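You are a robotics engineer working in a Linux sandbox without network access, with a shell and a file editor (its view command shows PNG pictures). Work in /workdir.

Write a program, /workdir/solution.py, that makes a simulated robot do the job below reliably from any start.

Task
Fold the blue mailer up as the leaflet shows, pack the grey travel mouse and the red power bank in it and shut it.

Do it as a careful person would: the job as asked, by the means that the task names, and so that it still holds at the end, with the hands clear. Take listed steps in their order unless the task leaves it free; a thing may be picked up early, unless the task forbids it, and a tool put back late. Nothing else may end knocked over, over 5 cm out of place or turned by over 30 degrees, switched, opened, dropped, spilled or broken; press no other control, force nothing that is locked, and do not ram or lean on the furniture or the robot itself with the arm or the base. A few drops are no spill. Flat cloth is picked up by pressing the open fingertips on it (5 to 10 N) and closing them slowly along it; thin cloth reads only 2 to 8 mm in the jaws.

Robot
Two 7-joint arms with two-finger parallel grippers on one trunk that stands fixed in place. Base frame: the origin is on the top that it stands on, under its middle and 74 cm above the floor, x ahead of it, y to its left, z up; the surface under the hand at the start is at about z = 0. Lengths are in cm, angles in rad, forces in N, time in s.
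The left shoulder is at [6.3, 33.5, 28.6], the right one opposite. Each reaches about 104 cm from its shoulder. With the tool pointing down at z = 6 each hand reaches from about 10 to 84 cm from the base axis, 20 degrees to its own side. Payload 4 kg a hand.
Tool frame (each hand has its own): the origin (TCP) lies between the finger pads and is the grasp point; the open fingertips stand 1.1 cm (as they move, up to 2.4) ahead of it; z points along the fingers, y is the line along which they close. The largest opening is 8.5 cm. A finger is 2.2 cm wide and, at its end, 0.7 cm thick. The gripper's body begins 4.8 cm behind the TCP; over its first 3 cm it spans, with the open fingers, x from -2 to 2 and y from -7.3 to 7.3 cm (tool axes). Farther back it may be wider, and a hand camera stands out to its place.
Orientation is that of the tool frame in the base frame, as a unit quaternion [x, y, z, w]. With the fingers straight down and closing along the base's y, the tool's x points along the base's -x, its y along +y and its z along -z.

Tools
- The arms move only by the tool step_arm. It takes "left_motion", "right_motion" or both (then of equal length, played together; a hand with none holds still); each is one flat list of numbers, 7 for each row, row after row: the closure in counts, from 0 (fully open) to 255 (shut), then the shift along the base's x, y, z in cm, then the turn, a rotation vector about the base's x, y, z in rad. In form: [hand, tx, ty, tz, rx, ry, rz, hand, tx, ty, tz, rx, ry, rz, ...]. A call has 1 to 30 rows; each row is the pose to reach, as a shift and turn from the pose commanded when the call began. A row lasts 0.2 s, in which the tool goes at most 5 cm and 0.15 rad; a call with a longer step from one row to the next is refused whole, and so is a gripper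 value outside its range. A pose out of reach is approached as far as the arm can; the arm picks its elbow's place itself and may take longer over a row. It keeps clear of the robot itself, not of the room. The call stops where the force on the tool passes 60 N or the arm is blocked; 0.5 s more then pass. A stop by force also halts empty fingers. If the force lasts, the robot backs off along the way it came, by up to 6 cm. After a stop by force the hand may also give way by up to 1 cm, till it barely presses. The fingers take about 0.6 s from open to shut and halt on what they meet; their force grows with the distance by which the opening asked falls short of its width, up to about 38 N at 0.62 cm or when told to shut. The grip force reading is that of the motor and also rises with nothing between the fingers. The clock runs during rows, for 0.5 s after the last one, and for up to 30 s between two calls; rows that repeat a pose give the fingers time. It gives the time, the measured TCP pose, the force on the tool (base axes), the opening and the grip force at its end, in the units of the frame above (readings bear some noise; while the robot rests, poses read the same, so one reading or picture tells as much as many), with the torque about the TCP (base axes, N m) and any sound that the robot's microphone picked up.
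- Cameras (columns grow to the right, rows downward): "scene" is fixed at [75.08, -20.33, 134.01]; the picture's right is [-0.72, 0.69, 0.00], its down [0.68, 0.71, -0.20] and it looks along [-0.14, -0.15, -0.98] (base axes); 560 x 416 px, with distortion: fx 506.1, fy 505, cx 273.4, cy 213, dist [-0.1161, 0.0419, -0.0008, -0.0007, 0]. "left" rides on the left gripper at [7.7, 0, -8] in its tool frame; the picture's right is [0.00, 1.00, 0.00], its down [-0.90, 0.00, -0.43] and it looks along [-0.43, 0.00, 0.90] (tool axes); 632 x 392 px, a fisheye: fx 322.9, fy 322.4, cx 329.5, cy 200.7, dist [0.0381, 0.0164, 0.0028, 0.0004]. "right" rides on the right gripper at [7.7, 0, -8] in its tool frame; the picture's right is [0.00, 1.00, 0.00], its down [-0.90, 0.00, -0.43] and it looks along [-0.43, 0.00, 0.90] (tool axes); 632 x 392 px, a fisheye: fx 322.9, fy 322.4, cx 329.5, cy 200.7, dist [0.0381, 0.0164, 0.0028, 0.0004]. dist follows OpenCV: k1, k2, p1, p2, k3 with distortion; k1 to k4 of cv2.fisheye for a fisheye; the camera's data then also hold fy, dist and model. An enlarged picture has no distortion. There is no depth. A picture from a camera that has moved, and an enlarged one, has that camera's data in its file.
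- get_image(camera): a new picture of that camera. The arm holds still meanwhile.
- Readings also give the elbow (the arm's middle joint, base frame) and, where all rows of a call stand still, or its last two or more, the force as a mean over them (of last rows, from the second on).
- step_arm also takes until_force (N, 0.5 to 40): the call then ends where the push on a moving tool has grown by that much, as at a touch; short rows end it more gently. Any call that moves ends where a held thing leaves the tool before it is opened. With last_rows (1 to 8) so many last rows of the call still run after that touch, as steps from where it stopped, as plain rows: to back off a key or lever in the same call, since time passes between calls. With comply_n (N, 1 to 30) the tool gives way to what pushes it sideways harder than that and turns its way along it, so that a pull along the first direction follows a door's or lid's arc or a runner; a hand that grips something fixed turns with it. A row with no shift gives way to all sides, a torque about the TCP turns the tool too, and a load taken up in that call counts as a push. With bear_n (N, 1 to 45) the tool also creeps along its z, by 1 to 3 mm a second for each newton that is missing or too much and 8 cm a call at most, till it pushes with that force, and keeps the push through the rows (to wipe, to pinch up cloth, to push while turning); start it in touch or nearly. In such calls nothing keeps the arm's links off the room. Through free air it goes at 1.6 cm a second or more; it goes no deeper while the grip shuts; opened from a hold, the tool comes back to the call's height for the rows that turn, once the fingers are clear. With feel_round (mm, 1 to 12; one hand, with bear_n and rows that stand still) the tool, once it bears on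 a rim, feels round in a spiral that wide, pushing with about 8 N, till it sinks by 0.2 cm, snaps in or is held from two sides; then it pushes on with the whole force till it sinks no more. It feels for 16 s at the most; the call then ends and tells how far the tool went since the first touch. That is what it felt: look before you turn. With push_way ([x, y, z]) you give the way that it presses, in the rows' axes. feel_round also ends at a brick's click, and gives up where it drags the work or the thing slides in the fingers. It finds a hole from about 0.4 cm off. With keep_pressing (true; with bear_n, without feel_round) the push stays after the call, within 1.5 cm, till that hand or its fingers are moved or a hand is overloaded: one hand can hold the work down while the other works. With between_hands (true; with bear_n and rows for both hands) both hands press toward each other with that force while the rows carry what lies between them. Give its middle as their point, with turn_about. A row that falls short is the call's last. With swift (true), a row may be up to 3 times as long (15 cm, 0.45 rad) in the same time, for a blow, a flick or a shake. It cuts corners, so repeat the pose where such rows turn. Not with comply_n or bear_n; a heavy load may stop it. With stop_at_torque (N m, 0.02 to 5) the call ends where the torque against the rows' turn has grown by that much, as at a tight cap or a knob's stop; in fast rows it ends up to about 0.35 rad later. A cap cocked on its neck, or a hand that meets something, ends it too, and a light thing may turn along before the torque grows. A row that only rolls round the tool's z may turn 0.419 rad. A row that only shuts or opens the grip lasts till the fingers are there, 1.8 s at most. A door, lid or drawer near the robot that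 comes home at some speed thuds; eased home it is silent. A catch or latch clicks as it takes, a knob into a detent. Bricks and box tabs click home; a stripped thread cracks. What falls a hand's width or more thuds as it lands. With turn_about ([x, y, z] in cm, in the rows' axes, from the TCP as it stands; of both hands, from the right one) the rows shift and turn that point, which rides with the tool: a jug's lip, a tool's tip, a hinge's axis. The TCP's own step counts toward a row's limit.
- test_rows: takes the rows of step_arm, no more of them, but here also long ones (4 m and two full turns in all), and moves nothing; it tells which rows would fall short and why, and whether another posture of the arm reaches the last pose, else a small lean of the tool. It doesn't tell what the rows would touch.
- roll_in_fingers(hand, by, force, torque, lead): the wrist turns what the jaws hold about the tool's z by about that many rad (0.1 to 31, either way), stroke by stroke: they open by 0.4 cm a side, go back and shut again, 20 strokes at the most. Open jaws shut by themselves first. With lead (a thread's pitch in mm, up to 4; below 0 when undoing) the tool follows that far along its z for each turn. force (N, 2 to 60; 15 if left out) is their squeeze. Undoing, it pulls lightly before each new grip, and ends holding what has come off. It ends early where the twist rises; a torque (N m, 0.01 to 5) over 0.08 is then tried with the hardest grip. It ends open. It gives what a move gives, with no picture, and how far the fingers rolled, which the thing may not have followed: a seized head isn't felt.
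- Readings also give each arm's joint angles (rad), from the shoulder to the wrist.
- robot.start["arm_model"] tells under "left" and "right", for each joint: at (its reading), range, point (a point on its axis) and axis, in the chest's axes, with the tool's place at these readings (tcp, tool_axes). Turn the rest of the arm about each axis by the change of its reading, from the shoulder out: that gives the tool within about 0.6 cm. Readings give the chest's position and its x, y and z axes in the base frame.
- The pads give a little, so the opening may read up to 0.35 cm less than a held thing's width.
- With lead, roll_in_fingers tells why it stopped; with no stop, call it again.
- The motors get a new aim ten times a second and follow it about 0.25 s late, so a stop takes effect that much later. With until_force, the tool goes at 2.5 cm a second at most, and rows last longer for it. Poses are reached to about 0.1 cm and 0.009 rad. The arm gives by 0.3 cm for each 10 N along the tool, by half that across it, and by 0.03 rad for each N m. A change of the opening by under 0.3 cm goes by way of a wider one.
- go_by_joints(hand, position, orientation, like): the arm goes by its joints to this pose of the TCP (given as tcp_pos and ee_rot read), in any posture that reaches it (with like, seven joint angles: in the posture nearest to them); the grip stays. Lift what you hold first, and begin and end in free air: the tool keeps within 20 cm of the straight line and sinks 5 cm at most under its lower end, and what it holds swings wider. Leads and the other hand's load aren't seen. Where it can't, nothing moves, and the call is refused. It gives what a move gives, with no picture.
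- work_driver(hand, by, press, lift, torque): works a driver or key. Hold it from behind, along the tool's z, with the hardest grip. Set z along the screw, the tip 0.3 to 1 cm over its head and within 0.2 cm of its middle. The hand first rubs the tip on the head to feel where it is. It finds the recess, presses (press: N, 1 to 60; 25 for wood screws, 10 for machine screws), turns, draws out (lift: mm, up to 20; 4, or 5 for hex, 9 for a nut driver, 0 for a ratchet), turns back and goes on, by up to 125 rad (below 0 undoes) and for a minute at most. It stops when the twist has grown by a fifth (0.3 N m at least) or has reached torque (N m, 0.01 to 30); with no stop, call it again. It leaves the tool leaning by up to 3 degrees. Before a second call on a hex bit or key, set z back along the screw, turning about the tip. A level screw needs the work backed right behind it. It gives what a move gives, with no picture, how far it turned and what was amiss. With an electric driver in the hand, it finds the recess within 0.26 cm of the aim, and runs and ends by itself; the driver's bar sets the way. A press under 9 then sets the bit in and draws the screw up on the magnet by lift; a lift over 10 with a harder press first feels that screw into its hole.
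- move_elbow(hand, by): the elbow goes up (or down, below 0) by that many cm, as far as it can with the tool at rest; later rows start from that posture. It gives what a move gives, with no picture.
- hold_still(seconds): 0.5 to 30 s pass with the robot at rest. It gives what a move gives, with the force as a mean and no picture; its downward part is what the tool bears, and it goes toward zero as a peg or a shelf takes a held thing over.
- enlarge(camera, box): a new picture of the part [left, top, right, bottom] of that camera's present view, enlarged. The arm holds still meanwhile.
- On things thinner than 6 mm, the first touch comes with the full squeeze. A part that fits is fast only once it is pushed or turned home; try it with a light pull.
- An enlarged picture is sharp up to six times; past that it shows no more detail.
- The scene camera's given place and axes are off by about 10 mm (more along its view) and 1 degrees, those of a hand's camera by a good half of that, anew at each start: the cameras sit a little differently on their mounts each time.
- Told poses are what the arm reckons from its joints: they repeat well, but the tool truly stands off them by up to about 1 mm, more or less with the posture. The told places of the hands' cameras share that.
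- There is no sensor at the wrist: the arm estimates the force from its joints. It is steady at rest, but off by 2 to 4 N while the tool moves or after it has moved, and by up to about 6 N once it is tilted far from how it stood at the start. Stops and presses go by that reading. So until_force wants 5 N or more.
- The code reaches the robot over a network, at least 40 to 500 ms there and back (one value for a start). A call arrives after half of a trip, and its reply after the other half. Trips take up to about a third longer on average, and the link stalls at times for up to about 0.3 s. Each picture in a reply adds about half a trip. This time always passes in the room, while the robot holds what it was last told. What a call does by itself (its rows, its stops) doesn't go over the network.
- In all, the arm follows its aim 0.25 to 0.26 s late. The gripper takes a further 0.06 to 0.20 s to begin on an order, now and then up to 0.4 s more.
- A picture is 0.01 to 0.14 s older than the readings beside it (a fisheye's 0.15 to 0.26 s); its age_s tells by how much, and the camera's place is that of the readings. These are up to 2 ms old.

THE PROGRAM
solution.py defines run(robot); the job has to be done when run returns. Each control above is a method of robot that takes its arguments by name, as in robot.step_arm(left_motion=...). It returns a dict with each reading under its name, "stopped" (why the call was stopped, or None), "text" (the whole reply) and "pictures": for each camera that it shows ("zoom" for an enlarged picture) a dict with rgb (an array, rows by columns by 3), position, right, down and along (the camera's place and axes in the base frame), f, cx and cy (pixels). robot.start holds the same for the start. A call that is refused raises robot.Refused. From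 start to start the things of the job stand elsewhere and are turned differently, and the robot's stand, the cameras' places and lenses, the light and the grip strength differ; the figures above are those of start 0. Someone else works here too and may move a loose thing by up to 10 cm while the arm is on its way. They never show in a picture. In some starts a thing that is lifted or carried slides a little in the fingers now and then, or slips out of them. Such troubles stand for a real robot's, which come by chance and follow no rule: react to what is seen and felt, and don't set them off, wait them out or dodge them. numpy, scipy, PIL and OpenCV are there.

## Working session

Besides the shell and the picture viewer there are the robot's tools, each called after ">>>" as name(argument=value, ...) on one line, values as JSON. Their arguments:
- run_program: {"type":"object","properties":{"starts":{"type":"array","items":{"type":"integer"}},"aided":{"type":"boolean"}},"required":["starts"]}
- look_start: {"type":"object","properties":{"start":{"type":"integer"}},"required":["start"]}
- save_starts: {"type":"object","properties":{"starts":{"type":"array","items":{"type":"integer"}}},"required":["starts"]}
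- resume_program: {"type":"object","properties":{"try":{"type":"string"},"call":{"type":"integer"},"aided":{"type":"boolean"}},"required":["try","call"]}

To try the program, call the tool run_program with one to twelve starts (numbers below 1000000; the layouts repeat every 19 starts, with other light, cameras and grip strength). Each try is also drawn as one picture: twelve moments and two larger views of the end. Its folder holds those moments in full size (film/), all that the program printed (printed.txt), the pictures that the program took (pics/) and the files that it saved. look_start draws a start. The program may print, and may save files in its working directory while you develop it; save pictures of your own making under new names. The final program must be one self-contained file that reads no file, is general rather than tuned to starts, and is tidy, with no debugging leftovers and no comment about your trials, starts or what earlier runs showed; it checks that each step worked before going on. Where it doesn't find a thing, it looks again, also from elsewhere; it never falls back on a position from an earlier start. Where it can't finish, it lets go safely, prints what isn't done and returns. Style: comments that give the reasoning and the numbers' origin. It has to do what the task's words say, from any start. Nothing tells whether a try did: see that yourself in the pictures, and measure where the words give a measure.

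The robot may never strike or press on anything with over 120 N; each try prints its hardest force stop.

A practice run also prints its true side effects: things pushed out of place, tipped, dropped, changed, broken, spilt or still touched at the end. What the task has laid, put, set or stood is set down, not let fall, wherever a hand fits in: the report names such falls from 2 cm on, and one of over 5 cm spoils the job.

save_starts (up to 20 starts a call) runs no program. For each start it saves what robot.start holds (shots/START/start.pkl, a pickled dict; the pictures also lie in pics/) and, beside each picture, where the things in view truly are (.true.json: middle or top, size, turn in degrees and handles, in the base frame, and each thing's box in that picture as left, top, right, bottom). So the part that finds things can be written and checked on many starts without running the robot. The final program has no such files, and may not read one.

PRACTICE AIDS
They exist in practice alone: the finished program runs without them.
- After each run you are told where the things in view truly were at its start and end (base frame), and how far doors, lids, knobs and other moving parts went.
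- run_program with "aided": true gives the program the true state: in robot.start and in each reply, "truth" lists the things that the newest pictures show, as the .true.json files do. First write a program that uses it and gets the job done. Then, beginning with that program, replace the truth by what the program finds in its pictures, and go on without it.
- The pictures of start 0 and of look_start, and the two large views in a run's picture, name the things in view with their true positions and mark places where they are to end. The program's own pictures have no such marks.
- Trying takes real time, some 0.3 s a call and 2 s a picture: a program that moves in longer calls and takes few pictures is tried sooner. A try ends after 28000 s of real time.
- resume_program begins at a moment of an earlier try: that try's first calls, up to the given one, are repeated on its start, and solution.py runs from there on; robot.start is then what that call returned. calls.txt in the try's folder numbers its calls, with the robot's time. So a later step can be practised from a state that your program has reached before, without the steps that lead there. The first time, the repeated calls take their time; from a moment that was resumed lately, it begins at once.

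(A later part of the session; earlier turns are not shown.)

>>> run_program(starts=[21,40,42,43,44,45,46,47,52,54,55,56], aided=true)

```text
start 21: the program ran to its end; ended at 673 s after 313 calls; force stops 1, the hardest at 75 N; side effects: none; picture: runs/060_start21/film.png
truly, at the start (base frame, cm): blue mailer middle [58.8, -30.5, 0.2], turned 165.0 degrees; grey travel mouse middle [57.6, -68.4, 1.1], turned -164.0 degrees; blue mailer inside top [58.7, -30.9, 0.3], turned 165.0 degrees; red power bank middle [29.9, -32.5, 0.9], turned 162.0 degrees; leaflet middle [31.4, -67.6, 13.3], turned 138.0 degrees; blue mailer tuck flap middle [51.9, -56.1, 0.2], turned to -0.0 degrees (shut 90.0, open 0.0); blue mailer right front ear middle [49.4, -18.8, 0.2], turned to -0.0 degrees (shut 90.0, open 0.0); blue mailer right lid wing middle [43.5, -45.1, 0.2], turned to 0.0 degrees (shut 90.0, open 0.0); dishcloth middle [15.9, 5.5, 1.6], its own corners [[14.9, -0.6, 0.2], [6.7, 1.9, 0.1], [20.9, 16.9, 0.1], [30.6, 0.1, 0.1]], 33% lying open; blue mailer right inner wall middle [39.5, -25.4, 0.2], turned to 0.0 degrees (shut 90.0, open 0.0); blue mailer lid middle [54.1, -47.9, 0.2], turned to -0.0 degrees (shut 90.0, open 0.0); blue mailer right wall top middle [42.9, -26.2, 0.2], turned to 0.0 degrees (shut 90.0, open 0.0); blue mailer right outer wall middle [46.2, -27.2, 0.2], turned to -0.0 degrees (shut 90.0, open 0.0); blue mailer left lid wing middle [64.8, -50.8, 0.2], turned to 0.0 degrees (shut 90.0, open 0.0); blue mailer right back ear middle [44.8, -36.0, 0.2], turned to 0.0 degrees (shut 90.0, open 0.0); blue mailer back wall middle [56.4, -39.3, 0.2], turned to -0.0 degrees (shut 90.0, open 0.0)
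truly, at the end (base frame, cm): blue mailer right wall top middle [43.5, -13.9, 6.5], turned to 83.3 degrees (shut 90.0, open 0.0); blue mailer left wall top middle [47.1, -32.6, 6.5], turned to 80.8 degrees (shut 90.0, open 0.0); blue mailer right outer wall middle [43.4, -13.6, 3.3], turned to 89.6 degrees (shut 90.0, open 0.0); blue mailer right lid wing middle [43.6, -14.8, 3.9], turned to 93.5 degrees (shut 90.0, open 0.0); blue mailer right inner wall middle [43.6, -14.3, 3.4], turned to 96.0 degrees (shut 90.0, open 0.0); blue mailer left outer wall middle [47.2, -32.9, 3.3], turned to 89.6 degrees (shut 90.0, open 0.0); blue mailer left lid wing middle [46.9, -31.6, 3.9], turned to 93.4 degrees (shut 90.0, open 0.0); blue mailer left inner wall middle [47.0, -32.2, 3.5], turned to 98.5 degrees (shut 90.0, open 0.0); blue mailer lid middle [45.3, -23.2, 6.2], turned to 91.1 degrees (shut 90.0, open 0.0); blue mailer front wall middle [51.1, -22.1, 3.3], turned to 89.1 degrees (shut 90.0, open 0.0); blue mailer tuck flap middle [50.8, -22.2, 3.2], turned to 88.5 degrees (shut 90.0, open 0.0); blue mailer back wall middle [39.6, -24.3, 3.3], turned to 91.2 degrees (shut 90.0, open 0.0); leaflet middle [31.4, -67.6, 13.3], turned 138.0 degrees; dishcloth middle [15.9, 5.5, 1.6], its own corners [[14.9, -0.6, 0.2], [6.7, 1.9, 0.1], [20.9, 16.9, 0.1], [30.6, 0.1, 0.1]], 33% lying open; red plug middle [78.8, -62.1, 0.6], turned 135.0 degrees
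truly, parts that move: blue mailer tuck flap turns from 90 (shut) to 0 (open) degrees: -0 at the start, -0 to 110.2 on the way, 88.5 at the end; blue mailer right front ear turns from 90 (shut) to 0 (open) degrees: -0 at the start, -17.9 to 163 on the way, 89.5 at the end; blue mailer right lid wing turns from 90 (shut) to 0 (open) degrees: 0 at the start, 0 to 172 on the way, 93.5 at the end; blue mailer right inner wall turns from 90 (shut) to 0 (open) degrees: 0 at the start, 0 to 108.8 on the way, 96 at the end; blue mailer lid turns from 90 (shut) to 0 (open) degrees: -0 at the start, -2.5 to 91.1 on the way, 91.1 at the end; blue mailer right wall top turns from 90 (shut) to 0 (open) degrees: 0 at the start, 0 to 90.2 on the way, 83.3 at the end; blue mailer right outer wall turns from 90 (shut) to 0 (open) degrees: -0 at the start, -0.1 to 91.1 on the way, 89.6 at the end; blue mailer left lid wing turns from 90 (shut) to 0 (open) degrees: 0 at the start, 0 to 172 on the way, 93.4 at the end
Trouble while pressing the wall at the left hand home: stopped in row 11 (left hand): the force on the tool passed its limit at 75 N (the readings are from after the stop).
Trouble while packing the red power bank: out of reach, approached as far as the arm can: row 1 (row 1: joint 5, 7 at its end (1 is at the shoulder).
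The mailer is folded, packed and shut.

start 40: the program ran to its end; ended at 650 s after 289 calls; force stops 0; side effects: none; picture: runs/060_start40/film.png
truly, at the start (base frame, cm): blue mailer middle [58.8, -30.5, 0.2], turned 165.0 degrees; grey travel mouse middle [57.6, -68.4, 1.1], turned -164.0 degrees; blue mailer inside top [58.7, -30.9, 0.3], turned 165.0 degrees; red power bank middle [29.9, -32.5, 0.9], turned 162.0 degrees; leaflet middle [31.4, -67.6, 13.3], turned 138.0 degrees; blue mailer right front ear middle [49.4, -18.8, 0.2], turned to -0.0 degrees (shut 90.0, open 0.0); blue mailer right lid wing middle [43.5, -45.1, 0.2], turned to 0.0 degrees (shut 90.0, open 0.0); blue mailer tuck flap middle [51.9, -56.1, 0.2], turned to -0.0 degrees (shut 90.0, open 0.0); dishcloth middle [15.9, 5.5, 1.6], its own corners [[14.9, -0.6, 0.2], [6.7, 1.9, 0.1], [20.9, 16.9, 0.1], [30.6, 0.1, 0.1]], 33% lying open; blue mailer right inner wall middle [39.5, -25.4, 0.2], turned to 0.0 degrees (shut 90.0, open 0.0); blue mailer lid middle [54.1, -47.9, 0.2], turned to -0.0 degrees (shut 90.0, open 0.0); blue mailer right wall top middle [42.9, -26.2, 0.2], turned to 0.0 degrees (shut 90.0, open 0.0); blue mailer right outer wall middle [46.2, -27.2, 0.2], turned to -0.0 degrees (shut 90.0, open 0.0); blue mailer right back ear middle [44.8, -36.0, 0.2], turned to 0.0 degrees (shut 90.0, open 0.0); blue mailer back wall middle [56.4, -39.3, 0.2], turned to -0.0 degrees (shut 90.0, open 0.0); blue mailer left lid wing middle [64.8, -50.8, 0.2], turned to 0.0 degrees (shut 90.0, open 0.0)
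truly, at the end (base frame, cm): blue mailer middle [46.5, -24.0, 0.2], turned 95.0 degrees; blue mailer right wall top middle [45.6, -14.5, 6.5], turned to 82.2 degrees (shut 90.0, open 0.0); blue mailer left wall top middle [47.4, -33.5, 6.5], turned to 82.5 degrees (shut 90.0, open 0.0); blue mailer right outer wall middle [45.6, -14.2, 3.3], turned to 89.6 degrees (shut 90.0, open 0.0); blue mailer right lid wing middle [45.7, -15.5, 3.9], turned to 93.4 degrees (shut 90.0, open 0.0); blue mailer right inner wall middle [45.7, -14.9, 3.4], turned to 97.1 degrees (shut 90.0, open 0.0); blue mailer left outer wall middle [47.4, -33.8, 3.3], turned to 89.6 degrees (shut 90.0, open 0.0); blue mailer left lid wing middle [47.2, -32.6, 3.9], turned to 92.5 degrees (shut 90.0, open 0.0); blue mailer left inner wall middle [47.3, -33.1, 3.4], turned to 96.8 degrees (shut 90.0, open 0.0); blue mailer lid middle [46.5, -24.0, 6.2], turned to 91.1 degrees (shut 90.0, open 0.0); blue mailer front wall middle [52.5, -23.5, 3.3], turned to 88.3 degrees (shut 90.0, open 0.0); blue mailer tuck flap middle [52.1, -23.5, 3.2], turned to 88.5 degrees (shut 90.0, open 0.0); blue mailer back wall middle [40.7, -24.5, 3.3], turned to 91.2 degrees (shut 90.0, open 0.0); leaflet middle [31.4, -67.6, 13.3], turned 138.0 degrees; dishcloth middle [15.9, 5.5, 1.6], its own corners [[14.9, -0.6, 0.2], [6.7, 1.9, 0.1], [20.9, 16.9, 0.1], [30.6, 0.1, 0.1]], 33% lying open; red plug middle [78.8, -62.1, 0.6], turned 135.0 degrees
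truly, parts that move: blue mailer right front ear turns from 90 (shut) to 0 (open) degrees: -0 at the start, -27.6 to 163.7 on the way, 89.5 at the end; blue mailer right lid wing turns from 90 (shut) to 0 (open) degrees: 0 at the start, 0 to 172 on the way, 93.4 at the end; blue mailer tuck flap turns from 90 (shut) to 0 (open) degrees: -0 at the start, -1 to 107.9 on the way, 88.5 at the end; blue mailer right inner wall turns from 90 (shut) to 0 (open) degrees: 0 at the start, 0 to 109.4 on the way, 97.1 at the end; blue mailer lid turns from 90 (shut) to 0 (open) degrees: -0 at the start, -1.5 to 91.1 on the way, 91.1 at the end; blue mailer right wall top turns from 90 (shut) to 0 (open) degrees: 0 at the start, -0.1 to 99.4 on the way, 82.2 at the end; blue mailer right outer wall turns from 90 (shut) to 0 (open) degrees: -0 at the start, -0.1 to 91.1 on the way, 89.6 at the end; blue mailer right back ear turns from 90 (shut) to 0 (open) degrees: 0 at the start, -12.9 to 165.8 on the way, 89.5 at the end
Trouble while packing the red power bank: stopped in row 24 (right hand): the held thing left the tool.
The mailer is folded, packed and shut.

start 42: the program ran to its end; ended at 414 s after 184 calls; force stops 0; side effects: none; picture: runs/060_start42/film.png
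truly, at the start (base frame, cm): blue mailer middle [60.9, -37.9, 0.2], turned 125.0 degrees; grey travel mouse middle [59.9, -64.7, 1.1], turned 98.0 degrees; blue mailer inside top [60.5, -38.2, 0.3], turned 125.0 degrees; red power bank middle [33.5, -30.1, 0.9], turned -106.0 degrees; blue mailer lid middle [46.2, -48.2, 0.2], turned to -0.0 degrees (shut 90.0, open 0.0); blue mailer left lid wing middle [52.4, -57.3, 0.2], turned to 0.0 degrees (shut 90.0, open 0.0); blue mailer back wall middle [53.4, -43.1, 0.2], turned to -0.0 degrees (shut 90.0, open 0.0); blue mailer tuck flap middle [39.2, -53.1, 0.2], turned to -0.0 degrees (shut 90.0, open 0.0); blue mailer left back ear middle [60.5, -53.0, 0.2], turned to 0.0 degrees (shut 90.0, open 0.0); blue mailer right lid wing middle [39.8, -39.2, 0.2], turned to 0.0 degrees (shut 90.0, open 0.0); leaflet middle [30.4, -68.0, 13.3], turned 132.0 degrees; blue mailer right back ear middle [46.6, -33.1, 0.2], turned to 0.0 degrees (shut 90.0, open 0.0); blue mailer left outer wall middle [68.3, -48.6, 0.2], turned to -0.0 degrees (shut 90.0, open 0.0); blue mailer left wall top middle [70.3, -51.5, 0.2], turned to 0.0 degrees (shut 90.0, open 0.0); blue mailer right inner wall middle [49.5, -21.6, 0.2], turned to 0.0 degrees (shut 90.0, open 0.0); blue mailer right front ear middle [61.2, -22.9, 0.2], turned to -0.0 degrees (shut 90.0, open 0.0)
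truly, at the end (base frame, cm): blue mailer middle [45.8, -21.6, 0.2], turned 95.0 degrees; grey travel mouse middle [59.9, -64.7, 1.1], turned 98.0 degrees; blue mailer inside top [45.4, -21.7, 0.3], turned 95.0 degrees; red power bank middle [33.1, -30.3, 0.9], turned -103.0 degrees; blue mailer right inner wall middle [44.3, -3.5, 5.7], turned to 0.9 degrees (shut 90.0, open 0.0); blue mailer left inner wall middle [46.8, -33.2, 7.7], turned to 62.3 degrees (shut 90.0, open 0.0); blue mailer left wall top middle [47.0, -35.5, 5.4], turned to 27.3 degrees (shut 90.0, open 0.0); blue mailer right lid wing middle [34.5, -11.5, 11.4], turned to 0.0 degrees (shut 90.0, open 0.0); blue mailer left lid wing middle [36.4, -33.5, 11.4], turned to 0.0 degrees (shut 90.0, open 0.0); blue mailer right wall top middle [44.5, -6.3, 3.8], turned to 0.7 degrees (shut 90.0, open 0.0); blue mailer right front ear middle [49.7, -10.6, 3.8], turned to 64.0 degrees (shut 90.0, open 0.0); blue mailer left front ear middle [51.3, -31.2, 3.9], turned to 79.9 degrees (shut 90.0, open 0.0); blue mailer left outer wall middle [46.9, -33.5, 2.6], turned to 50.4 degrees (shut 90.0, open 0.0); blue mailer right back ear middle [40.2, -11.7, 3.9], turned to 69.8 degrees (shut 90.0, open 0.0); blue mailer right outer wall middle [44.8, -9.2, 1.9], turned to 32.8 degrees (shut 90.0, open 0.0); blue mailer left back ear middle [42.1, -31.8, 3.9], turned to 83.5 degrees (shut 90.0, open 0.0)
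truly, parts that move: blue mailer lid turns from 90 (shut) to 0 (open) degrees: -0 at the start, -0.6 to 7.9 on the way, -0.6 at the end; blue mailer left lid wing turns from 90 (shut) to 0 (open) degrees: 0 at the start, 0 to 0 on the way, 0 at the end; blue mailer back wall turns from 90 (shut) to 0 (open) degrees: -0 at the start, -0.3 to 145.1 on the way, 68 at the end; blue mailer tuck flap turns from 90 (shut) to 0 (open) degrees: -0 at the start, -0 to 0.2 on the way, 0.1 at the end; blue mailer left back ear turns from 90 (shut) to 0 (open) degrees: 0 at the start, -16.9 to 164.1 on the way, 83.5 at the end; blue mailer right lid wing turns from 90 (shut) to 0 (open) degrees: 0 at the start, 0 to 0 on the way, 0 at the end; blue mailer right back ear turns from 90 (shut) to 0 (open) degrees: 0 at the start, -17 to 165.5 on the way, 69.8 at the end; blue mailer left outer wall turns from 90 (shut) to 0 (open) degrees: -0 at the start, -0 to 91.8 on the way, 50.4 at the end
Trouble while rolling the inner wall at the right hand: the inner wall jammed.
Trouble while rolling the inner wall at the right hand: the inner wall jammed.
Trouble while rolling the inner wall at the right hand: the inner wall jammed.
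Not done: rolling the inner wall at the right hand, and the steps after it.

start 43: the program ran to its end; ended at 574 s after 262 calls; force stops 0; side effects: none; picture: runs/060_start43/film.png
truly, at the start (base frame, cm): blue mailer middle [58.2, -37.2, 0.2], turned 127.0 degrees; grey travel mouse middle [59.5, -62.0, 1.1], turned 2.0 degrees; blue mailer inside top [57.9, -37.5, 0.3], turned 127.0 degrees; red power bank middle [22.9, -41.5, 0.9], turned 129.0 degrees; leaflet middle [35.0, -74.2, 13.3], turned 135.0 degrees; blue mailer tuck flap middle [37.1, -53.3, 0.2], turned to -0.0 degrees (shut 90.0, open 0.0); blue mailer right inner wall middle [46.1, -21.4, 0.2], turned to 0.0 degrees (shut 90.0, open 0.0); blue mailer lid middle [43.9, -48.1, 0.2], turned to -0.0 degrees (shut 90.0, open 0.0); blue mailer left lid wing middle [50.6, -56.9, 0.2], turned to 0.0 degrees (shut 90.0, open 0.0); blue mailer right wall top middle [48.2, -24.1, 0.2], turned to 0.0 degrees (shut 90.0, open 0.0); blue mailer right front ear middle [57.9, -22.2, 0.2], turned to -0.0 degrees (shut 90.0, open 0.0); blue mailer right outer wall middle [50.3, -26.9, 0.2], turned to -0.0 degrees (shut 90.0, open 0.0); blue mailer right lid wing middle [37.2, -39.4, 0.2], turned to 0.0 degrees (shut 90.0, open 0.0); blue mailer back wall middle [51.0, -42.7, 0.2], turned to -0.0 degrees (shut 90.0, open 0.0); blue mailer left back ear middle [58.5, -52.3, 0.2], turned to 0.0 degrees (shut 90.0, open 0.0); blue mailer right back ear middle [43.7, -33.0, 0.2], turned to 0.0 degrees (shut 90.0, open 0.0)
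truly, at the end (base frame, cm): blue mailer middle [45.5, -22.9, 0.2], turned 95.0 degrees; blue mailer right wall top middle [44.7, -13.4, 6.5], turned to 81.9 degrees (shut 90.0, open 0.0); blue mailer left wall top middle [46.3, -32.4, 6.5], turned to 82.9 degrees (shut 90.0, open 0.0); blue mailer right outer wall middle [44.6, -13.1, 3.3], turned to 89.6 degrees (shut 90.0, open 0.0); blue mailer right lid wing middle [44.7, -14.4, 3.9], turned to 93.2 degrees (shut 90.0, open 0.0); blue mailer right inner wall middle [44.7, -13.8, 3.4], turned to 97.4 degrees (shut 90.0, open 0.0); blue mailer left outer wall middle [46.4, -32.7, 3.3], turned to 89.6 degrees (shut 90.0, open 0.0); blue mailer left lid wing middle [46.2, -31.5, 3.9], turned to 92.1 degrees (shut 90.0, open 0.0); blue mailer left inner wall middle [46.3, -32.0, 3.4], turned to 96.4 degrees (shut 90.0, open 0.0); blue mailer lid middle [45.5, -22.9, 6.2], turned to 91.1 degrees (shut 90.0, open 0.0); blue mailer front wall middle [51.5, -22.4, 3.3], turned to 88.3 degrees (shut 90.0, open 0.0); blue mailer tuck flap middle [51.1, -22.4, 3.2], turned to 88.5 degrees (shut 90.0, open 0.0); blue mailer back wall middle [39.7, -23.4, 3.3], turned to 91.2 degrees (shut 90.0, open 0.0); leaflet middle [35.0, -74.2, 13.3], turned 135.0 degrees; dishcloth middle [15.9, 5.5, 1.6], its own corners [[14.9, -0.6, 0.2], [6.7, 1.9, 0.1], [20.9, 16.9, 0.1], [30.6, 0.1, 0.1]], 33% lying open; red plug middle [78.8, -62.1, 0.6], turned 135.0 degrees
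truly, parts that move: blue mailer tuck flap turns from 90 (shut) to 0 (open) degrees: -0 at the start, -0 to 109.5 on the way, 88.5 at the end; blue mailer right inner wall turns from 90 (shut) to 0 (open) degrees: 0 at the start, 0 to 108.8 on the way, 97.4 at the end; blue mailer lid turns from 90 (shut) to 0 (open) degrees: -0 at the start, -3.1 to 91.1 on the way, 91.1 at the end; blue mailer left lid wing turns from 90 (shut) to 0 (open) degrees: 0 at the start, 0 to 172 on the way, 92.1 at the end; blue mailer right wall top turns from 90 (shut) to 0 (open) degrees: 0 at the start, 0 to 99.2 on the way, 81.9 at the end; blue mailer right front ear turns from 90 (shut) to 0 (open) degrees: -0 at the start, -19.2 to 163.4 on the way, 89.5 at the end; blue mailer right outer wall turns from 90 (shut) to 0 (open) degrees: -0 at the start, -0.1 to 90.9 on the way, 89.6 at the end; blue mailer right lid wing turns from 90 (shut) to 0 (open) degrees: 0 at the start, 0 to 172 on the way, 93.2 at the end
The mailer is folded, packed and shut.

start 44: the program ran to its end; ended at 645 s after 324 calls; force stops 0; side effects: none; picture: runs/060_start44/film.png
truly, at the start (base frame, cm): blue mailer middle [62.4, -39.2, 0.2], turned 120.0 degrees; grey travel mouse middle [59.9, -65.7, 1.1], turned -171.0 degrees; blue mailer inside top [62.1, -39.4, 0.3], turned 120.0 degrees; red power bank middle [28.8, -33.2, 0.9], turned 144.0 degrees; blue mailer left lid wing middle [52.5, -57.8, 0.2], turned to 0.0 degrees (shut 90.0, open 0.0); blue mailer lid middle [46.9, -48.3, 0.2], turned to -0.0 degrees (shut 90.0, open 0.0); leaflet middle [31.1, -66.8, 13.3], turned 134.0 degrees; blue mailer tuck flap middle [39.6, -52.6, 0.2], turned to -0.0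 degrees (shut 90.0, open 0.0); blue mailer left back ear middle [60.9, -54.1, 0.2], turned to 0.0 degrees (shut 90.0, open 0.0); blue mailer back wall middle [54.6, -43.8, 0.2], turned to -0.0 degrees (shut 90.0, open 0.0); blue mailer right inner wall middle [52.3, -22.0, 0.2], turned to 0.0 degrees (shut 90.0, open 0.0); blue mailer right wall top middle [54.1, -24.9, 0.2], turned to 0.0 degrees (shut 90.0, open 0.0); blue mailer right lid wing middle [41.3, -38.8, 0.2], turned to 0.0 degrees (shut 90.0, open 0.0); blue mailer left outer wall middle [69.0, -50.4, 0.2], turned to -0.0 degrees (shut 90.0, open 0.0); blue mailer left wall top middle [70.8, -53.4, 0.2], turned to 0.0 degrees (shut 90.0, open 0.0); blue mailer right outer wall middle [55.8, -28.0, 0.2], turned to -0.0 degrees (shut 90.0, open 0.0)
truly, at the end (base frame, cm): blue mailer middle [47.2, -21.7, 0.2], turned 91.0 degrees; blue mailer right wall top middle [47.0, -12.2, 6.5], turned to 80.7 degrees (shut 90.0, open 0.0); blue mailer left wall top middle [47.4, -31.2, 6.5], turned to 80.3 degrees (shut 90.0, open 0.0); blue mailer right front ear middle [50.6, -12.1, 3.4], turned to 89.6 degrees (shut 90.0, open 0.0); blue mailer right outer wall middle [47.0, -11.8, 3.3], turned to 89.6 degrees (shut 90.0, open 0.0); blue mailer left front ear middle [51.0, -31.1, 3.4], turned to 89.6 degrees (shut 90.0, open 0.0); blue mailer right lid wing middle [46.9, -13.1, 3.9], turned to 92.0 degrees (shut 90.0, open 0.0); blue mailer left outer wall middle [47.4, -31.5, 3.3], turned to 89.6 degrees (shut 90.0, open 0.0); blue mailer right inner wall middle [47.0, -12.5, 3.5], turned to 98.6 degrees (shut 90.0, open 0.0); blue mailer left lid wing middle [47.3, -30.3, 3.9], turned to 91.2 degrees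 (shut 90.0, open 0.0); blue mailer left inner wall middle [47.4, -30.8, 3.5], turned to 99.0 degrees (shut 90.0, open 0.0); blue mailer lid middle [47.1, -21.7, 6.2], turned to 91.1 degrees (shut 90.0, open 0.0); blue mailer tuck flap middle [52.8, -21.6, 3.2], turned to 88.3 degrees (shut 90.0, open 0.0); blue mailer front wall middle [53.4, -21.5, 3.3], turned to 83.5 degrees (shut 90.0, open 0.0); blue mailer back wall middle [41.3, -21.8, 3.3], turned to 91.2 degrees (shut 90.0, open 0.0); leaflet middle [31.1, -66.8, 13.3], turned 134.0 degrees
truly, parts that move: blue mailer left lid wing turns from 90 (shut) to 0 (open) degrees: 0 at the start, 0 to 172 on the way, 91.2 at the end; blue mailer lid turns from 90 (shut) to 0 (open) degrees: -0 at the start, -0.9 to 91.1 on the way, 91.1 at the end; blue mailer tuck flap turns from 90 (shut) to 0 (open) degrees: -0 at the start, -0 to 113.7 on the way, 88.3 at the end; blue mailer left back ear turns from 90 (shut) to 0 (open) degrees: 0 at the start, -15.2 to 163.3 on the way, 89.5 at the end; blue mailer back wall turns from 90 (shut) to 0 (open) degrees: -0 at the start, -0.3 to 144.6 on the way, 91.2 at the end; blue mailer right inner wall turns from 90 (shut) to 0 (open) degrees: 0 at the start, 0 to 108.9 on the way, 98.6 at the end; blue mailer right wall top turns from 90 (shut) to 0 (open) degrees: 0 at the start, 0 to 89.3 on the way, 80.7 at the end; blue mailer right lid wing turns from 90 (shut) to 0 (open) degrees: 0 at the start, 0 to 172 on the way, 92 at the end
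The mailer is folded, packed and shut.

start 45: the program ran to its end; ended at 591 s after 283 calls; force stops 0; side effects: none; picture: runs/060_start45/film.png
truly, at the start (base frame, cm): blue mailer middle [57.3, -35.4, 0.2], turned 106.0 degrees; grey travel mouse middle [59.1, -65.5, 1.1], turned 164.0 degrees; blue mailer inside top [56.9, -35.6, 0.3], turned 106.0 degrees; red power bank middle [27.9, -25.2, 0.9], turned 38.0 degrees; blue mailer left back ear middle [52.1, -49.5, 0.2], turned to 0.0 degrees (shut 90.0, open 0.0); blue mailer left lid wing middle [43.0, -51.0, 0.2], turned to 0.0 degrees (shut 90.0, open 0.0); blue mailer left wall top middle [61.8, -51.3, 0.2], turned to 0.0 degrees (shut 90.0, open 0.0); blue mailer left outer wall middle [60.9, -47.9, 0.2], turned to -0.0 degrees (shut 90.0, open 0.0); blue mailer left inner wall middle [62.8, -54.6, 0.2], turned to 0.0 degrees (shut 90.0, open 0.0); blue mailer back wall middle [48.6, -37.9, 0.2], turned to -0.0 degrees (shut 90.0, open 0.0); blue mailer lid middle [40.1, -40.4, 0.2], turned to -0.0 degrees (shut 90.0, open 0.0); leaflet middle [26.6, -62.5, 13.3], turned 131.0 degrees; blue mailer left front ear middle [69.2, -44.7, 0.2], turned to -0.0 degrees (shut 90.0, open 0.0); blue mailer right inner wall middle [51.9, -16.3, 0.2], turned to 0.0 degrees (shut 90.0, open 0.0); blue mailer tuck flap middle [31.9, -42.7, 0.2], turned to -0.0 degrees (shut 90.0, open 0.0); dishcloth middle [15.9, 5.5, 1.6], its own corners [[14.9, -0.7, 0.2], [6.7, 1.9, 0.1], [20.9, 16.9, 0.1], [30.6, 0.1, 0.1]], 33% lying open
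truly, at the end (base frame, cm): blue mailer middle [46.3, -22.7, 0.2], turned 92.0 degrees; blue mailer right wall top middle [45.9, -13.2, 6.5], turned to 81.0 degrees (shut 90.0, open 0.0); blue mailer left wall top middle [46.6, -32.2, 6.5], turned to 80.3 degrees (shut 90.0, open 0.0); blue mailer right front ear middle [49.5, -13.0, 3.4], turned to 89.5 degrees (shut 90.0, open 0.0); blue mailer right outer wall middle [45.9, -12.8, 3.3], turned to 89.6 degrees (shut 90.0, open 0.0); blue mailer right lid wing middle [45.9, -14.0, 3.9], turned to 91.2 degrees (shut 90.0, open 0.0); blue mailer left front ear middle [50.2, -32.0, 3.4], turned to 89.5 degrees (shut 90.0, open 0.0); blue mailer left outer wall middle [46.6, -32.5, 3.3], turned to 89.6 degrees (shut 90.0, open 0.0); blue mailer right inner wall middle [45.9, -13.5, 3.5], turned to 98.2 degrees (shut 90.0, open 0.0); blue mailer left lid wing middle [46.5, -31.3, 3.9], turned to 92.8 degrees (shut 90.0, open 0.0); blue mailer left inner wall middle [46.6, -31.8, 3.5], turned to 98.9 degrees (shut 90.0, open 0.0); blue mailer lid middle [46.2, -22.7, 6.2], turned to 91.1 degrees (shut 90.0, open 0.0); blue mailer tuck flap middle [51.9, -22.5, 3.2], turned to 88.4 degrees (shut 90.0, open 0.0); blue mailer front wall middle [52.5, -22.4, 3.3], turned to 83.6 degrees (shut 90.0, open 0.0); blue mailer back wall middle [40.4, -22.9, 3.3], turned to 91.2 degrees (shut 90.0, open 0.0); leaflet middle [26.6, -62.5, 13.3], turned 131.0 degrees
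truly, parts that move: blue mailer left back ear turns from 90 (shut) to 0 (open) degrees: 0 at the start, -14.6 to 164 on the way, 89.5 at the end; blue mailer left lid wing turns from 90 (shut) to 0 (open) degrees: 0 at the start, 0 to 172 on the way, 92.8 at the end; blue mailer left wall top turns from 90 (shut) to 0 (open) degrees: 0 at the start, 0 to 98.2 on the way, 80.3 at the end; blue mailer left outer wall turns from 90 (shut) to 0 (open) degrees: -0 at the start, -0 to 90.4 on the way, 89.6 at the end; blue mailer left inner wall turns from 90 (shut) to 0 (open) degrees: 0 at the start, -0.1 to 110.7 on the way, 98.9 at the end; blue mailer back wall turns from 90 (shut) to 0 (open) degrees: -0 at the start, -0.3 to 144 on the way, 91.2 at the end; blue mailer lid turns from 90 (shut) to 0 (open) degrees: -0 at the start, -2.7 to 91.1 on the way, 91.1 at the end; blue mailer left front ear turns from 90 (shut) to 0 (open) degrees: -0 at the start, -15.3 to 156.4 on the way, 89.5 at the end
The mailer is folded, packed and shut.

start 46: the program ran to its end; ended at 414 s after 198 calls; force stops 0; side effects: none; picture: runs/060_start46/film.png
truly, at the start (base frame, cm): blue mailer middle [61.8, -37.3, 0.2], turned 116.0 degrees; grey travel mouse middle [58.8, -66.5, 1.1], turned 12.0 degrees; blue mailer inside top [61.4, -37.4, 0.3], turned 116.0 degrees; red power bank middle [24.3, -39.2, 0.9], turned 67.0 degrees; blue mailer tuck flap middle [38.0, -48.9, 0.2], turned to -0.0 degrees (shut 90.0, open 0.0); blue mailer lid middle [45.7, -45.2, 0.2], turned to -0.0 degrees (shut 90.0, open 0.0); blue mailer right lid wing middle [40.7, -35.3, 0.2], turned to 0.0 degrees (shut 90.0, open 0.0); leaflet middle [24.1, -62.1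, 13.3], turned 134.0 degrees; blue mailer left lid wing middle [50.5, -55.1, 0.2], turned to 0.0 degrees (shut 90.0, open 0.0); blue mailer back wall middle [53.6, -41.2, 0.2], turned to -0.0 degrees (shut 90.0, open 0.0); blue mailer right back ear middle [48.4, -30.3, 0.2], turned to 0.0 degrees (shut 90.0, open 0.0); blue mailer left back ear middle [59.1, -52.1, 0.2], turned to 0.0 degrees (shut 90.0, open 0.0); blue mailer right inner wall middle [53.0, -19.4, 0.2], turned to 0.0 degrees (shut 90.0, open 0.0); blue mailer right outer wall middle [56.0, -25.6, 0.2], turned to -0.0 degrees (shut 90.0, open 0.0); blue mailer left outer wall middle [67.5, -48.9, 0.2], turned to -0.0 degrees (shut 90.0, open 0.0); blue mailer right wall top middle [54.5, -22.5, 0.2], turned to 0.0 degrees (shut 90.0, open 0.0)
truly, at the end (base frame, cm): blue mailer middle [45.4, -21.9, 0.2], turned 97.0 degrees; grey travel mouse middle [58.8, -66.5, 1.1], turned 12.0 degrees; blue mailer inside top [45.0, -21.9, 0.3], turned 97.0 degrees; red power bank middle [24.3, -39.2, 0.9], turned 67.0 degrees; blue mailer right inner wall middle [43.4, -4.1, 6.2], turned to 1.1 degrees (shut 90.0, open 0.0); blue mailer left lid wing middle [37.6, -33.9, 11.8], turned to -1.4 degrees (shut 90.0, open 0.0); blue mailer right lid wing middle [35.2, -12.0, 11.8], turned to 0.0 degrees (shut 90.0, open 0.0); blue mailer left wall top middle [47.0, -35.6, 5.4], turned to 39.1 degrees (shut 90.0, open 0.0); blue mailer left inner wall middle [46.7, -32.7, 6.7], turned to 71.0 degrees (shut 90.0, open 0.0); blue mailer right wall top middle [43.7, -6.8, 4.1], turned to 1.1 degrees (shut 90.0, open 0.0); blue mailer right front ear middle [48.6, -11.6, 3.8], turned to 82.1 degrees (shut 90.0, open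 0.0); blue mailer left front ear middle [50.9, -31.3, 3.8], turned to 78.8 degrees (shut 90.0, open 0.0); blue mailer right outer wall middle [44.0, -9.6, 2.0], turned to 36.2 degrees (shut 90.0, open 0.0); blue mailer left outer wall middle [46.8, -33.6, 2.6], turned to 51.1 degrees (shut 90.0, open 0.0); blue mailer right back ear middle [40.2, -12.6, 3.7], turned to 82.9 degrees (shut 90.0, open 0.0); blue mailer left back ear middle [42.4, -32.0, 3.7], turned to 85.2 degrees (shut 90.0, open 0.0)
truly, parts that move: blue mailer tuck flap turns from 90 (shut) to 0 (open) degrees: -0 at the start, -0 to 0.2 on the way, 0.2 at the end; blue mailer lid turns from 90 (shut) to 0 (open) degrees: -0 at the start, -1.5 to 8 on the way, -1 at the end; blue mailer right lid wing turns from 90 (shut) to 0 (open) degrees: 0 at the start, 0 to 0.1 on the way, 0 at the end; blue mailer left lid wing turns from 90 (shut) to 0 (open) degrees: 0 at the start, -2.9 to 0.1 on the way, -1.4 at the end; blue mailer back wall turns from 90 (shut) to 0 (open) degrees: -0 at the start, -0.4 to 144.6 on the way, 88.5 at the end; blue mailer right back ear turns from 90 (shut) to 0 (open) degrees: 0 at the start, -16.5 to 163.2 on the way, 82.9 at the end; blue mailer left back ear turns from 90 (shut) to 0 (open) degrees: 0 at the start, -16.2 to 166.8 on the way, 85.2 at the end; blue mailer right inner wall turns from 90 (shut) to 0 (open) degrees: 0 at the start, 0 to 6.1 on the way, 1.1 at the end
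Not done: rolling the inner wall at the right hand, and the steps after it.

start 47: the program ran to its end; ended at 400 s after 190 calls; force stops 1, the hardest at 63 N; side effects: none; picture: runs/060_start47/film.png
truly, at the start (base frame, cm): blue mailer middle [58.8, -30.5, 0.2], turned 125.0 degrees; grey travel mouse middle [61.3, -70.9, 1.1], turned -76.0 degrees; blue mailer inside top [58.5, -30.8, 0.3], turned 125.0 degrees; red power bank middle [30.2, -31.2, 0.9], turned 42.0 degrees; leaflet middle [24.4, -63.2, 13.3], turned 134.0 degrees; blue mailer right inner wall middle [47.3, -14.3, 0.2], turned to 0.0 degrees (shut 90.0, open 0.0); blue mailer right front ear middle [59.0, -15.5, 0.2], turned to -0.0 degrees (shut 90.0, open 0.0); blue mailer right wall top middle [49.3, -17.1, 0.2], turned to 0.0 degrees (shut 90.0, open 0.0); blue mailer right outer wall middle [51.3, -19.9, 0.2], turned to -0.0 degrees (shut 90.0, open 0.0); blue mailer left lid wing middle [50.6, -50.0, 0.2], turned to 0.0 degrees (shut 90.0, open 0.0); blue mailer tuck flap middle [37.3, -45.9, 0.2], turned to -0.0 degrees (shut 90.0, open 0.0); blue mailer right back ear middle [44.5, -25.8, 0.2], turned to 0.0 degrees (shut 90.0, open 0.0); blue mailer front wall middle [66.2, -25.3, 0.2], turned to 0.0 degrees (shut 90.0, open 0.0); blue mailer lid middle [44.2, -40.9, 0.2], turned to -0.0 degrees (shut 90.0, open 0.0); blue mailer left back ear middle [58.6, -45.6, 0.2], turned to 0.0 degrees (shut 90.0, open 0.0); blue mailer back wall middle [51.4, -35.8, 0.2], turned to -0.0 degrees (shut 90.0, open 0.0)
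truly, at the end (base frame, cm): blue mailer middle [45.3, -19.3, 0.2], turned 94.0 degrees; grey travel mouse middle [61.3, -70.9, 1.1], turned -76.0 degrees; blue mailer inside top [44.9, -19.3, 0.3], turned 94.0 degrees; red power bank middle [30.2, -31.2, 0.9], turned 42.0 degrees; blue mailer right inner wall middle [44.1, -1.5, 6.2], turned to 1.0 degrees (shut 90.0, open 0.0); blue mailer left inner wall middle [46.1, -30.6, 7.3], turned to 70.4 degrees (shut 90.0, open 0.0); blue mailer right lid wing middle [35.2, -9.0, 11.7], turned to 0.0 degrees (shut 90.0, open 0.0); blue mailer left lid wing middle [36.6, -31.0, 11.7], turned to -1.4 degrees (shut 90.0, open 0.0); blue mailer left wall top middle [46.3, -33.2, 5.4], turned to 27.2 degrees (shut 90.0, open 0.0); blue mailer right wall top middle [44.3, -4.1, 4.1], turned to 0.9 degrees (shut 90.0, open 0.0); blue mailer right front ear middle [48.9, -9.2, 3.8], turned to 82.2 degrees (shut 90.0, open 0.0); blue mailer left front ear middle [50.3, -29.0, 3.8], turned to 79.5 degrees (shut 90.0, open 0.0); blue mailer left outer wall middle [46.1, -31.1, 2.6], turned to 50.7 degrees (shut 90.0, open 0.0); blue mailer right outer wall middle [44.5, -7.0, 2.0], turned to 36.1 degrees (shut 90.0, open 0.0); blue mailer right back ear middle [40.4, -9.8, 3.8], turned to 83.4 degrees (shut 90.0, open 0.0); blue mailer left back ear middle [41.8, -29.4, 3.8], turned to 83.4 degrees (shut 90.0, open 0.0)
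truly, parts that move: blue mailer right inner wall turns from 90 (shut) to 0 (open) degrees: 0 at the start, 0 to 6.1 on the way, 1 at the end; blue mailer right front ear turns from 90 (shut) to 0 (open) degrees: -0 at the start, -29.1 to 161.3 on the way, 82.2 at the end; blue mailer right wall top turns from 90 (shut) to 0 (open) degrees: 0 at the start, 0 to 6.8 on the way, 0.9 at the end; blue mailer right outer wall turns from 90 (shut) to 0 (open) degrees: -0 at the start, -0.1 to 90.5 on the way, 36.1 at the end; blue mailer left lid wing turns from 90 (shut) to 0 (open) degrees: 0 at the start, -3.3 to 0 on the way, -1.4 at the end; blue mailer tuck flap turns from 90 (shut) to 0 (open) degrees: -0 at the start, -0 to 0.4 on the way, 0.3 at the end; blue mailer right back ear turns from 90 (shut) to 0 (open) degrees: 0 at the start, -14.3 to 164.2 on the way, 83.4 at the end; blue mailer front wall turns from 90 (shut) to 0 (open) degrees: 0 at the start, 0 to 148 on the way, 91.8 at the end
Trouble while rolling the inner wall at the right hand: stopped in row 10 (right hand): the force on the tool passed its limit at 63 N (the readings are from after the stop).
Not done: rolling the inner wall at the right hand, and the steps after it.

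start 52: the program ran to its end; ended at 441 s after 217 calls; force stops 0; side effects: none; picture: runs/060_start52/film.png
truly, at the start (base frame, cm): blue mailer middle [61.3, -37.7, 0.2], turned 125.0 degrees; grey travel mouse middle [56.4, -65.5, 1.1], turned 156.0 degrees; blue mailer inside top [60.9, -37.9, 0.3], turned 125.0 degrees; red power bank middle [28.8, -27.0, 0.9], turned -32.0 degrees; leaflet middle [25.5, -63.4, 13.3], turned 136.0 degrees; blue mailer tuck flap middle [39.5, -52.8, 0.2], turned to -0.0 degrees (shut 90.0, open 0.0); blue mailer left lid wing middle [52.7, -57.0, 0.2], turned to 0.0 degrees (shut 90.0, open 0.0); blue mailer lid middle [46.5, -47.9, 0.2], turned to -0.0 degrees (shut 90.0, open 0.0); blue mailer right inner wall middle [49.9, -21.3, 0.2], turned to 0.0 degrees (shut 90.0, open 0.0); blue mailer left back ear middle [60.8, -52.7, 0.2], turned to 0.0 degrees (shut 90.0, open 0.0); blue mailer right wall top middle [51.9, -24.1, 0.2], turned to 0.0 degrees (shut 90.0, open 0.0); blue mailer right front ear middle [61.7, -22.7, 0.2], turned to -0.0 degrees (shut 90.0, open 0.0); blue mailer back wall middle [53.8, -42.9, 0.2], turned to -0.0 degrees (shut 90.0, open 0.0); blue mailer right outer wall middle [53.9, -27.0, 0.2], turned to -0.0 degrees (shut 90.0, open 0.0); blue mailer right lid wing middle [40.2, -38.9, 0.2], turned to 0.0 degrees (shut 90.0, open 0.0); blue mailer left outer wall middle [68.7, -48.4, 0.2], turned to -0.0 degrees (shut 90.0, open 0.0)
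truly, at the end (base frame, cm): blue mailer middle [44.3, -20.5, 0.2], turned 98.0 degrees; grey travel mouse middle [56.4, -65.5, 1.1], turned 156.0 degrees; blue mailer inside top [43.9, -20.6, 0.3], turned 98.0 degrees; blue mailer right inner wall middle [41.7, -2.8, 6.2], turned to 0.8 degrees (shut 90.0, open 0.0); blue mailer left inner wall middle [45.9, -31.8, 8.6], turned to 43.9 degrees (shut 90.0, open 0.0); blue mailer left wall top middle [46.2, -33.6, 5.8], turned to 25.4 degrees (shut 90.0, open 0.0); blue mailer right wall top middle [42.1, -5.5, 4.1], turned to 0.6 degrees (shut 90.0, open 0.0); blue mailer right lid wing middle [31.4, -11.2, 10.9], turned to 0.0 degrees (shut 90.0, open 0.0); blue mailer right front ear middle [47.9, -9.3, 3.9], turned to 64.7 degrees (shut 90.0, open 0.0); blue mailer left lid wing middle [34.5, -33.1, 10.9], turned to 0.1 degrees (shut 90.0, open 0.0); blue mailer right outer wall middle [42.5, -8.3, 2.0], turned to 36.6 degrees (shut 90.0, open 0.0); blue mailer left front ear middle [50.6, -29.7, 4.0], turned to 79.4 degrees (shut 90.0, open 0.0); blue mailer right back ear middle [37.9, -11.3, 4.0], turned to 77.9 degrees (shut 90.0, open 0.0); blue mailer left outer wall middle [45.9, -31.9, 2.8], turned to 57.9 degrees (shut 90.0, open 0.0); blue mailer left back ear middle [40.8, -31.0, 4.0], turned to 81.9 degrees (shut 90.0, open 0.0); blue mailer tuck flap middle [29.2, -22.7, 18.5], turned to 0.1 degrees (shut 90.0, open 0.0)
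truly, parts that move: blue mailer tuck flap turns from 90 (shut) to 0 (open) degrees: -0 at the start, -0 to 0.2 on the way, 0.1 at the end; blue mailer left lid wing turns from 90 (shut) to 0 (open) degrees: 0 at the start, 0 to 0.1 on the way, 0.1 at the end; blue mailer lid turns from 90 (shut) to 0 (open) degrees: -0 at the start, -0.4 to 7.9 on the way, -0.1 at the end; blue mailer right inner wall turns from 90 (shut) to 0 (open) degrees: 0 at the start, 0 to 6.4 on the way, 0.8 at the end; blue mailer left back ear turns from 90 (shut) to 0 (open) degrees: 0 at the start, -16.8 to 162.3 on the way, 81.9 at the end; blue mailer right wall top turns from 90 (shut) to 0 (open) degrees: 0 at the start, 0 to 7.2 on the way, 0.6 at the end; blue mailer right front ear turns from 90 (shut) to 0 (open) degrees: -0 at the start, -27.7 to 163.1 on the way, 64.7 at the end; blue mailer back wall turns from 90 (shut) to 0 (open) degrees: -0 at the start, -0.3 to 144.9 on the way, 62.8 at the end
Trouble while rolling the inner wall at the right hand: stopped in row 1 (right hand): the held thing left the tool.
Not done: rolling the inner wall at the right hand, and the steps after it.

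start 54: the program ran to its end; ended at 394 s after 186 calls; force stops 1, the hardest at 60 N; side effects: none; picture: runs/060_start54/film.png
truly, at the start (base frame, cm): blue mailer middle [60.2, -32.3, 0.2], turned 130.0 degrees; grey travel mouse middle [65.5, -60.5, 1.1], turned 35.0 degrees; blue mailer inside top [59.9, -32.5, 0.3], turned 130.0 degrees; red power bank middle [31.4, -32.4, 0.9], turned -137.0 degrees; leaflet middle [25.4, -63.0, 13.3], turned 136.0 degrees; blue mailer tuck flap middle [40.0, -49.4, 0.2], turned to -0.0 degrees (shut 90.0, open 0.0); blue mailer left lid wing middle [53.5, -52.3, 0.2], turned to 0.0 degrees (shut 90.0, open 0.0); blue mailer right inner wall middle [47.3, -17.1, 0.2], turned to 0.0 degrees (shut 90.0, open 0.0); blue mailer lid middle [46.5, -43.9, 0.2], turned to -0.0 degrees (shut 90.0, open 0.0); blue mailer right wall top middle [49.5, -19.7, 0.2], turned to 0.0 degrees (shut 90.0, open 0.0); dishcloth middle [15.9, 5.5, 1.6], its own corners [[14.9, -0.6, 0.2], [6.7, 1.9, 0.1], [20.9, 16.9, 0.1], [30.6, 0.1, 0.1]], 33% lying open; blue mailer right outer wall middle [51.8, -22.4, 0.2], turned to -0.0 degrees (shut 90.0, open 0.0); blue mailer left back ear middle [61.2, -47.3, 0.2], turned to 0.0 degrees (shut 90.0, open 0.0); blue mailer right lid wing middle [39.3, -35.5, 0.2], turned to 0.0 degrees (shut 90.0, open 0.0); blue mailer back wall middle [53.3, -38.1, 0.2], turned to -0.0 degrees (shut 90.0, open 0.0); blue mailer right front ear middle [59.2, -17.3, 0.2], turned to -0.0 degrees (shut 90.0, open 0.0)
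truly, at the end (base frame, cm): blue mailer middle [45.4, -20.5, 0.2], turned 95.0 degrees; grey travel mouse middle [65.5, -60.5, 1.1], turned 35.0 degrees; blue mailer inside top [45.0, -20.6, 0.3], turned 95.0 degrees; red power bank middle [31.4, -32.4, 0.9], turned -137.0 degrees; blue mailer right inner wall middle [43.9, -2.6, 6.1], turned to 1.0 degrees (shut 90.0, open 0.0); blue mailer right lid wing middle [35.5, -10.3, 11.9], turned to -0.1 degrees (shut 90.0, open 0.0); blue mailer left inner wall middle [46.4, -31.7, 7.4], turned to 65.6 degrees (shut 90.0, open 0.0); blue mailer left lid wing middle [37.4, -32.3, 11.9], turned to 0.6 degrees (shut 90.0, open 0.0); blue mailer left wall top middle [46.6, -34.3, 5.5], turned to 30.0 degrees (shut 90.0, open 0.0); blue mailer right wall top middle [44.1, -5.3, 4.0], turned to 0.9 degrees (shut 90.0, open 0.0); blue mailer right front ear middle [48.9, -10.3, 3.8], turned to 82.2 degrees (shut 90.0, open 0.0); blue mailer right outer wall middle [44.3, -8.2, 2.0], turned to 35.5 degrees (shut 90.0, open 0.0); blue mailer left front ear middle [50.6, -30.1, 3.8], turned to 79.6 degrees (shut 90.0, open 0.0); blue mailer right back ear middle [40.5, -11.3, 3.7], turned to 86.3 degrees (shut 90.0, open 0.0); blue mailer left outer wall middle [46.4, -32.3, 2.6], turned to 51.8 degrees (shut 90.0, open 0.0); blue mailer left back ear middle [42.1, -30.6, 3.7], turned to 84.4 degrees (shut 90.0, open 0.0)
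truly, parts that move: blue mailer tuck flap turns from 90 (shut) to 0 (open) degrees: -0 at the start, -0 to 0.2 on the way, 0.2 at the end; blue mailer left lid wing turns from 90 (shut) to 0 (open) degrees: 0 at the start, 0 to 0.6 on the way, 0.6 at the end; blue mailer right inner wall turns from 90 (shut) to 0 (open) degrees: 0 at the start, 0 to 6 on the way, 1 at the end; blue mailer lid turns from 90 (shut) to 0 (open) degrees: -0 at the start, -1.3 to 8.1 on the way, -0.3 at the end; blue mailer right wall top turns from 90 (shut) to 0 (open) degrees: 0 at the start, 0 to 6.7 on the way, 0.9 at the end; blue mailer right outer wall turns from 90 (shut) to 0 (open) degrees: -0 at the start, -0.1 to 91.2 on the way, 35.5 at the end; blue mailer left back ear turns from 90 (shut) to 0 (open) degrees: 0 at the start, -15.8 to 163.7 on the way, 84.4 at the end; blue mailer right lid wing turns from 90 (shut) to 0 (open) degrees: 0 at the start, -0.1 to 0 on the way, -0.1 at the end
Trouble while rolling the inner wall at the right hand: the inner wall jammed.
Trouble while rolling the inner wall at the right hand: stopped in row 8 (right hand): the force on the tool passed its limit at 60 N (the readings are from after the stop).
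Not done: rolling the inner wall at the right hand, and the steps after it.

start 55: the program ran to its end; ended at 610 s after 284 calls; force stops 0; side effects: none; picture: runs/060_start55/film.png
truly, at the start (base frame, cm): blue mailer middle [49.7, -31.3, 0.2], turned 147.0 degrees; grey travel mouse middle [61.4, -70.6, 1.1], turned 25.0 degrees; blue mailer inside top [49.5, -31.7, 0.3], turned 147.0 degrees; red power bank middle [27.1, -33.6, 0.9], turned 0.0 degrees; leaflet middle [36.2, -74.2, 13.3], turned 137.0 degrees; blue mailer left lid wing middle [49.2, -52.4, 0.2], turned to 0.0 degrees (shut 90.0, open 0.0); blue mailer tuck flap middle [35.3, -53.6, 0.2], turned to -0.0 degrees (shut 90.0, open 0.0); blue mailer lid middle [40.0, -46.4, 0.2], turned to -0.0 degrees (shut 90.0, open 0.0); blue mailer left back ear middle [55.0, -45.4, 0.2], turned to 0.0 degrees (shut 90.0, open 0.0); blue mailer right front ear middle [44.3, -17.3, 0.2], turned to -0.0 degrees (shut 90.0, open 0.0); blue mailer right inner wall middle [32.9, -20.5, 0.2], turned to 0.0 degrees (shut 90.0, open 0.0); blue mailer right wall top middle [35.8, -22.4, 0.2], turned to 0.0 degrees (shut 90.0, open 0.0); blue mailer back wall middle [44.8, -38.9, 0.2], turned to -0.0 degrees (shut 90.0, open 0.0); blue mailer right outer wall middle [38.7, -24.3, 0.2], turned to -0.0 degrees (shut 90.0, open 0.0); dishcloth middle [15.9, 5.5, 1.6], its own corners [[14.9, -0.6, 0.2], [6.7, 1.9, 0.1], [20.9, 16.9, 0.1], [30.6, 0.1, 0.1]], 33% lying open; blue mailer right lid wing middle [30.6, -40.5, 0.2], turned to 0.0 degrees (shut 90.0, open 0.0)
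truly, at the end (base frame, cm): blue mailer middle [46.7, -23.0, 0.2], turned 95.0 degrees; blue mailer right wall top middle [45.9, -13.5, 6.5], turned to 79.1 degrees (shut 90.0, open 0.0); blue mailer left wall top middle [47.5, -32.5, 6.5], turned to 79.4 degrees (shut 90.0, open 0.0); blue mailer right front ear middle [49.5, -13.2, 3.5], turned to 89.5 degrees (shut 90.0, open 0.0); blue mailer right outer wall middle [45.8, -13.2, 3.3], turned to 89.7 degrees (shut 90.0, open 0.0); blue mailer right lid wing middle [45.9, -14.5, 3.9], turned to 92.9 degrees (shut 90.0, open 0.0); blue mailer right inner wall middle [45.9, -13.9, 3.5], turned to 100.1 degrees (shut 90.0, open 0.0); blue mailer left front ear middle [51.1, -32.2, 3.5], turned to 89.5 degrees (shut 90.0, open 0.0); blue mailer left outer wall middle [47.6, -32.8, 3.3], turned to 89.6 degrees (shut 90.0, open 0.0); blue mailer left lid wing middle [47.4, -31.6, 3.9], turned to 92.0 degrees (shut 90.0, open 0.0); blue mailer left inner wall middle [47.5, -32.1, 3.5], turned to 99.8 degrees (shut 90.0, open 0.0); blue mailer lid middle [46.7, -23.0, 6.2], turned to 91.1 degrees (shut 90.0, open 0.0); blue mailer tuck flap middle [52.3, -22.5, 3.2], turned to 88.4 degrees (shut 90.0, open 0.0); blue mailer front wall middle [52.9, -22.5, 3.3], turned to 83.5 degrees (shut 90.0, open 0.0); blue mailer back wall middle [40.9, -23.5, 3.3], turned to 91.2 degrees (shut 90.0, open 0.0); leaflet middle [36.2, -74.2, 13.3], turned 137.0 degrees
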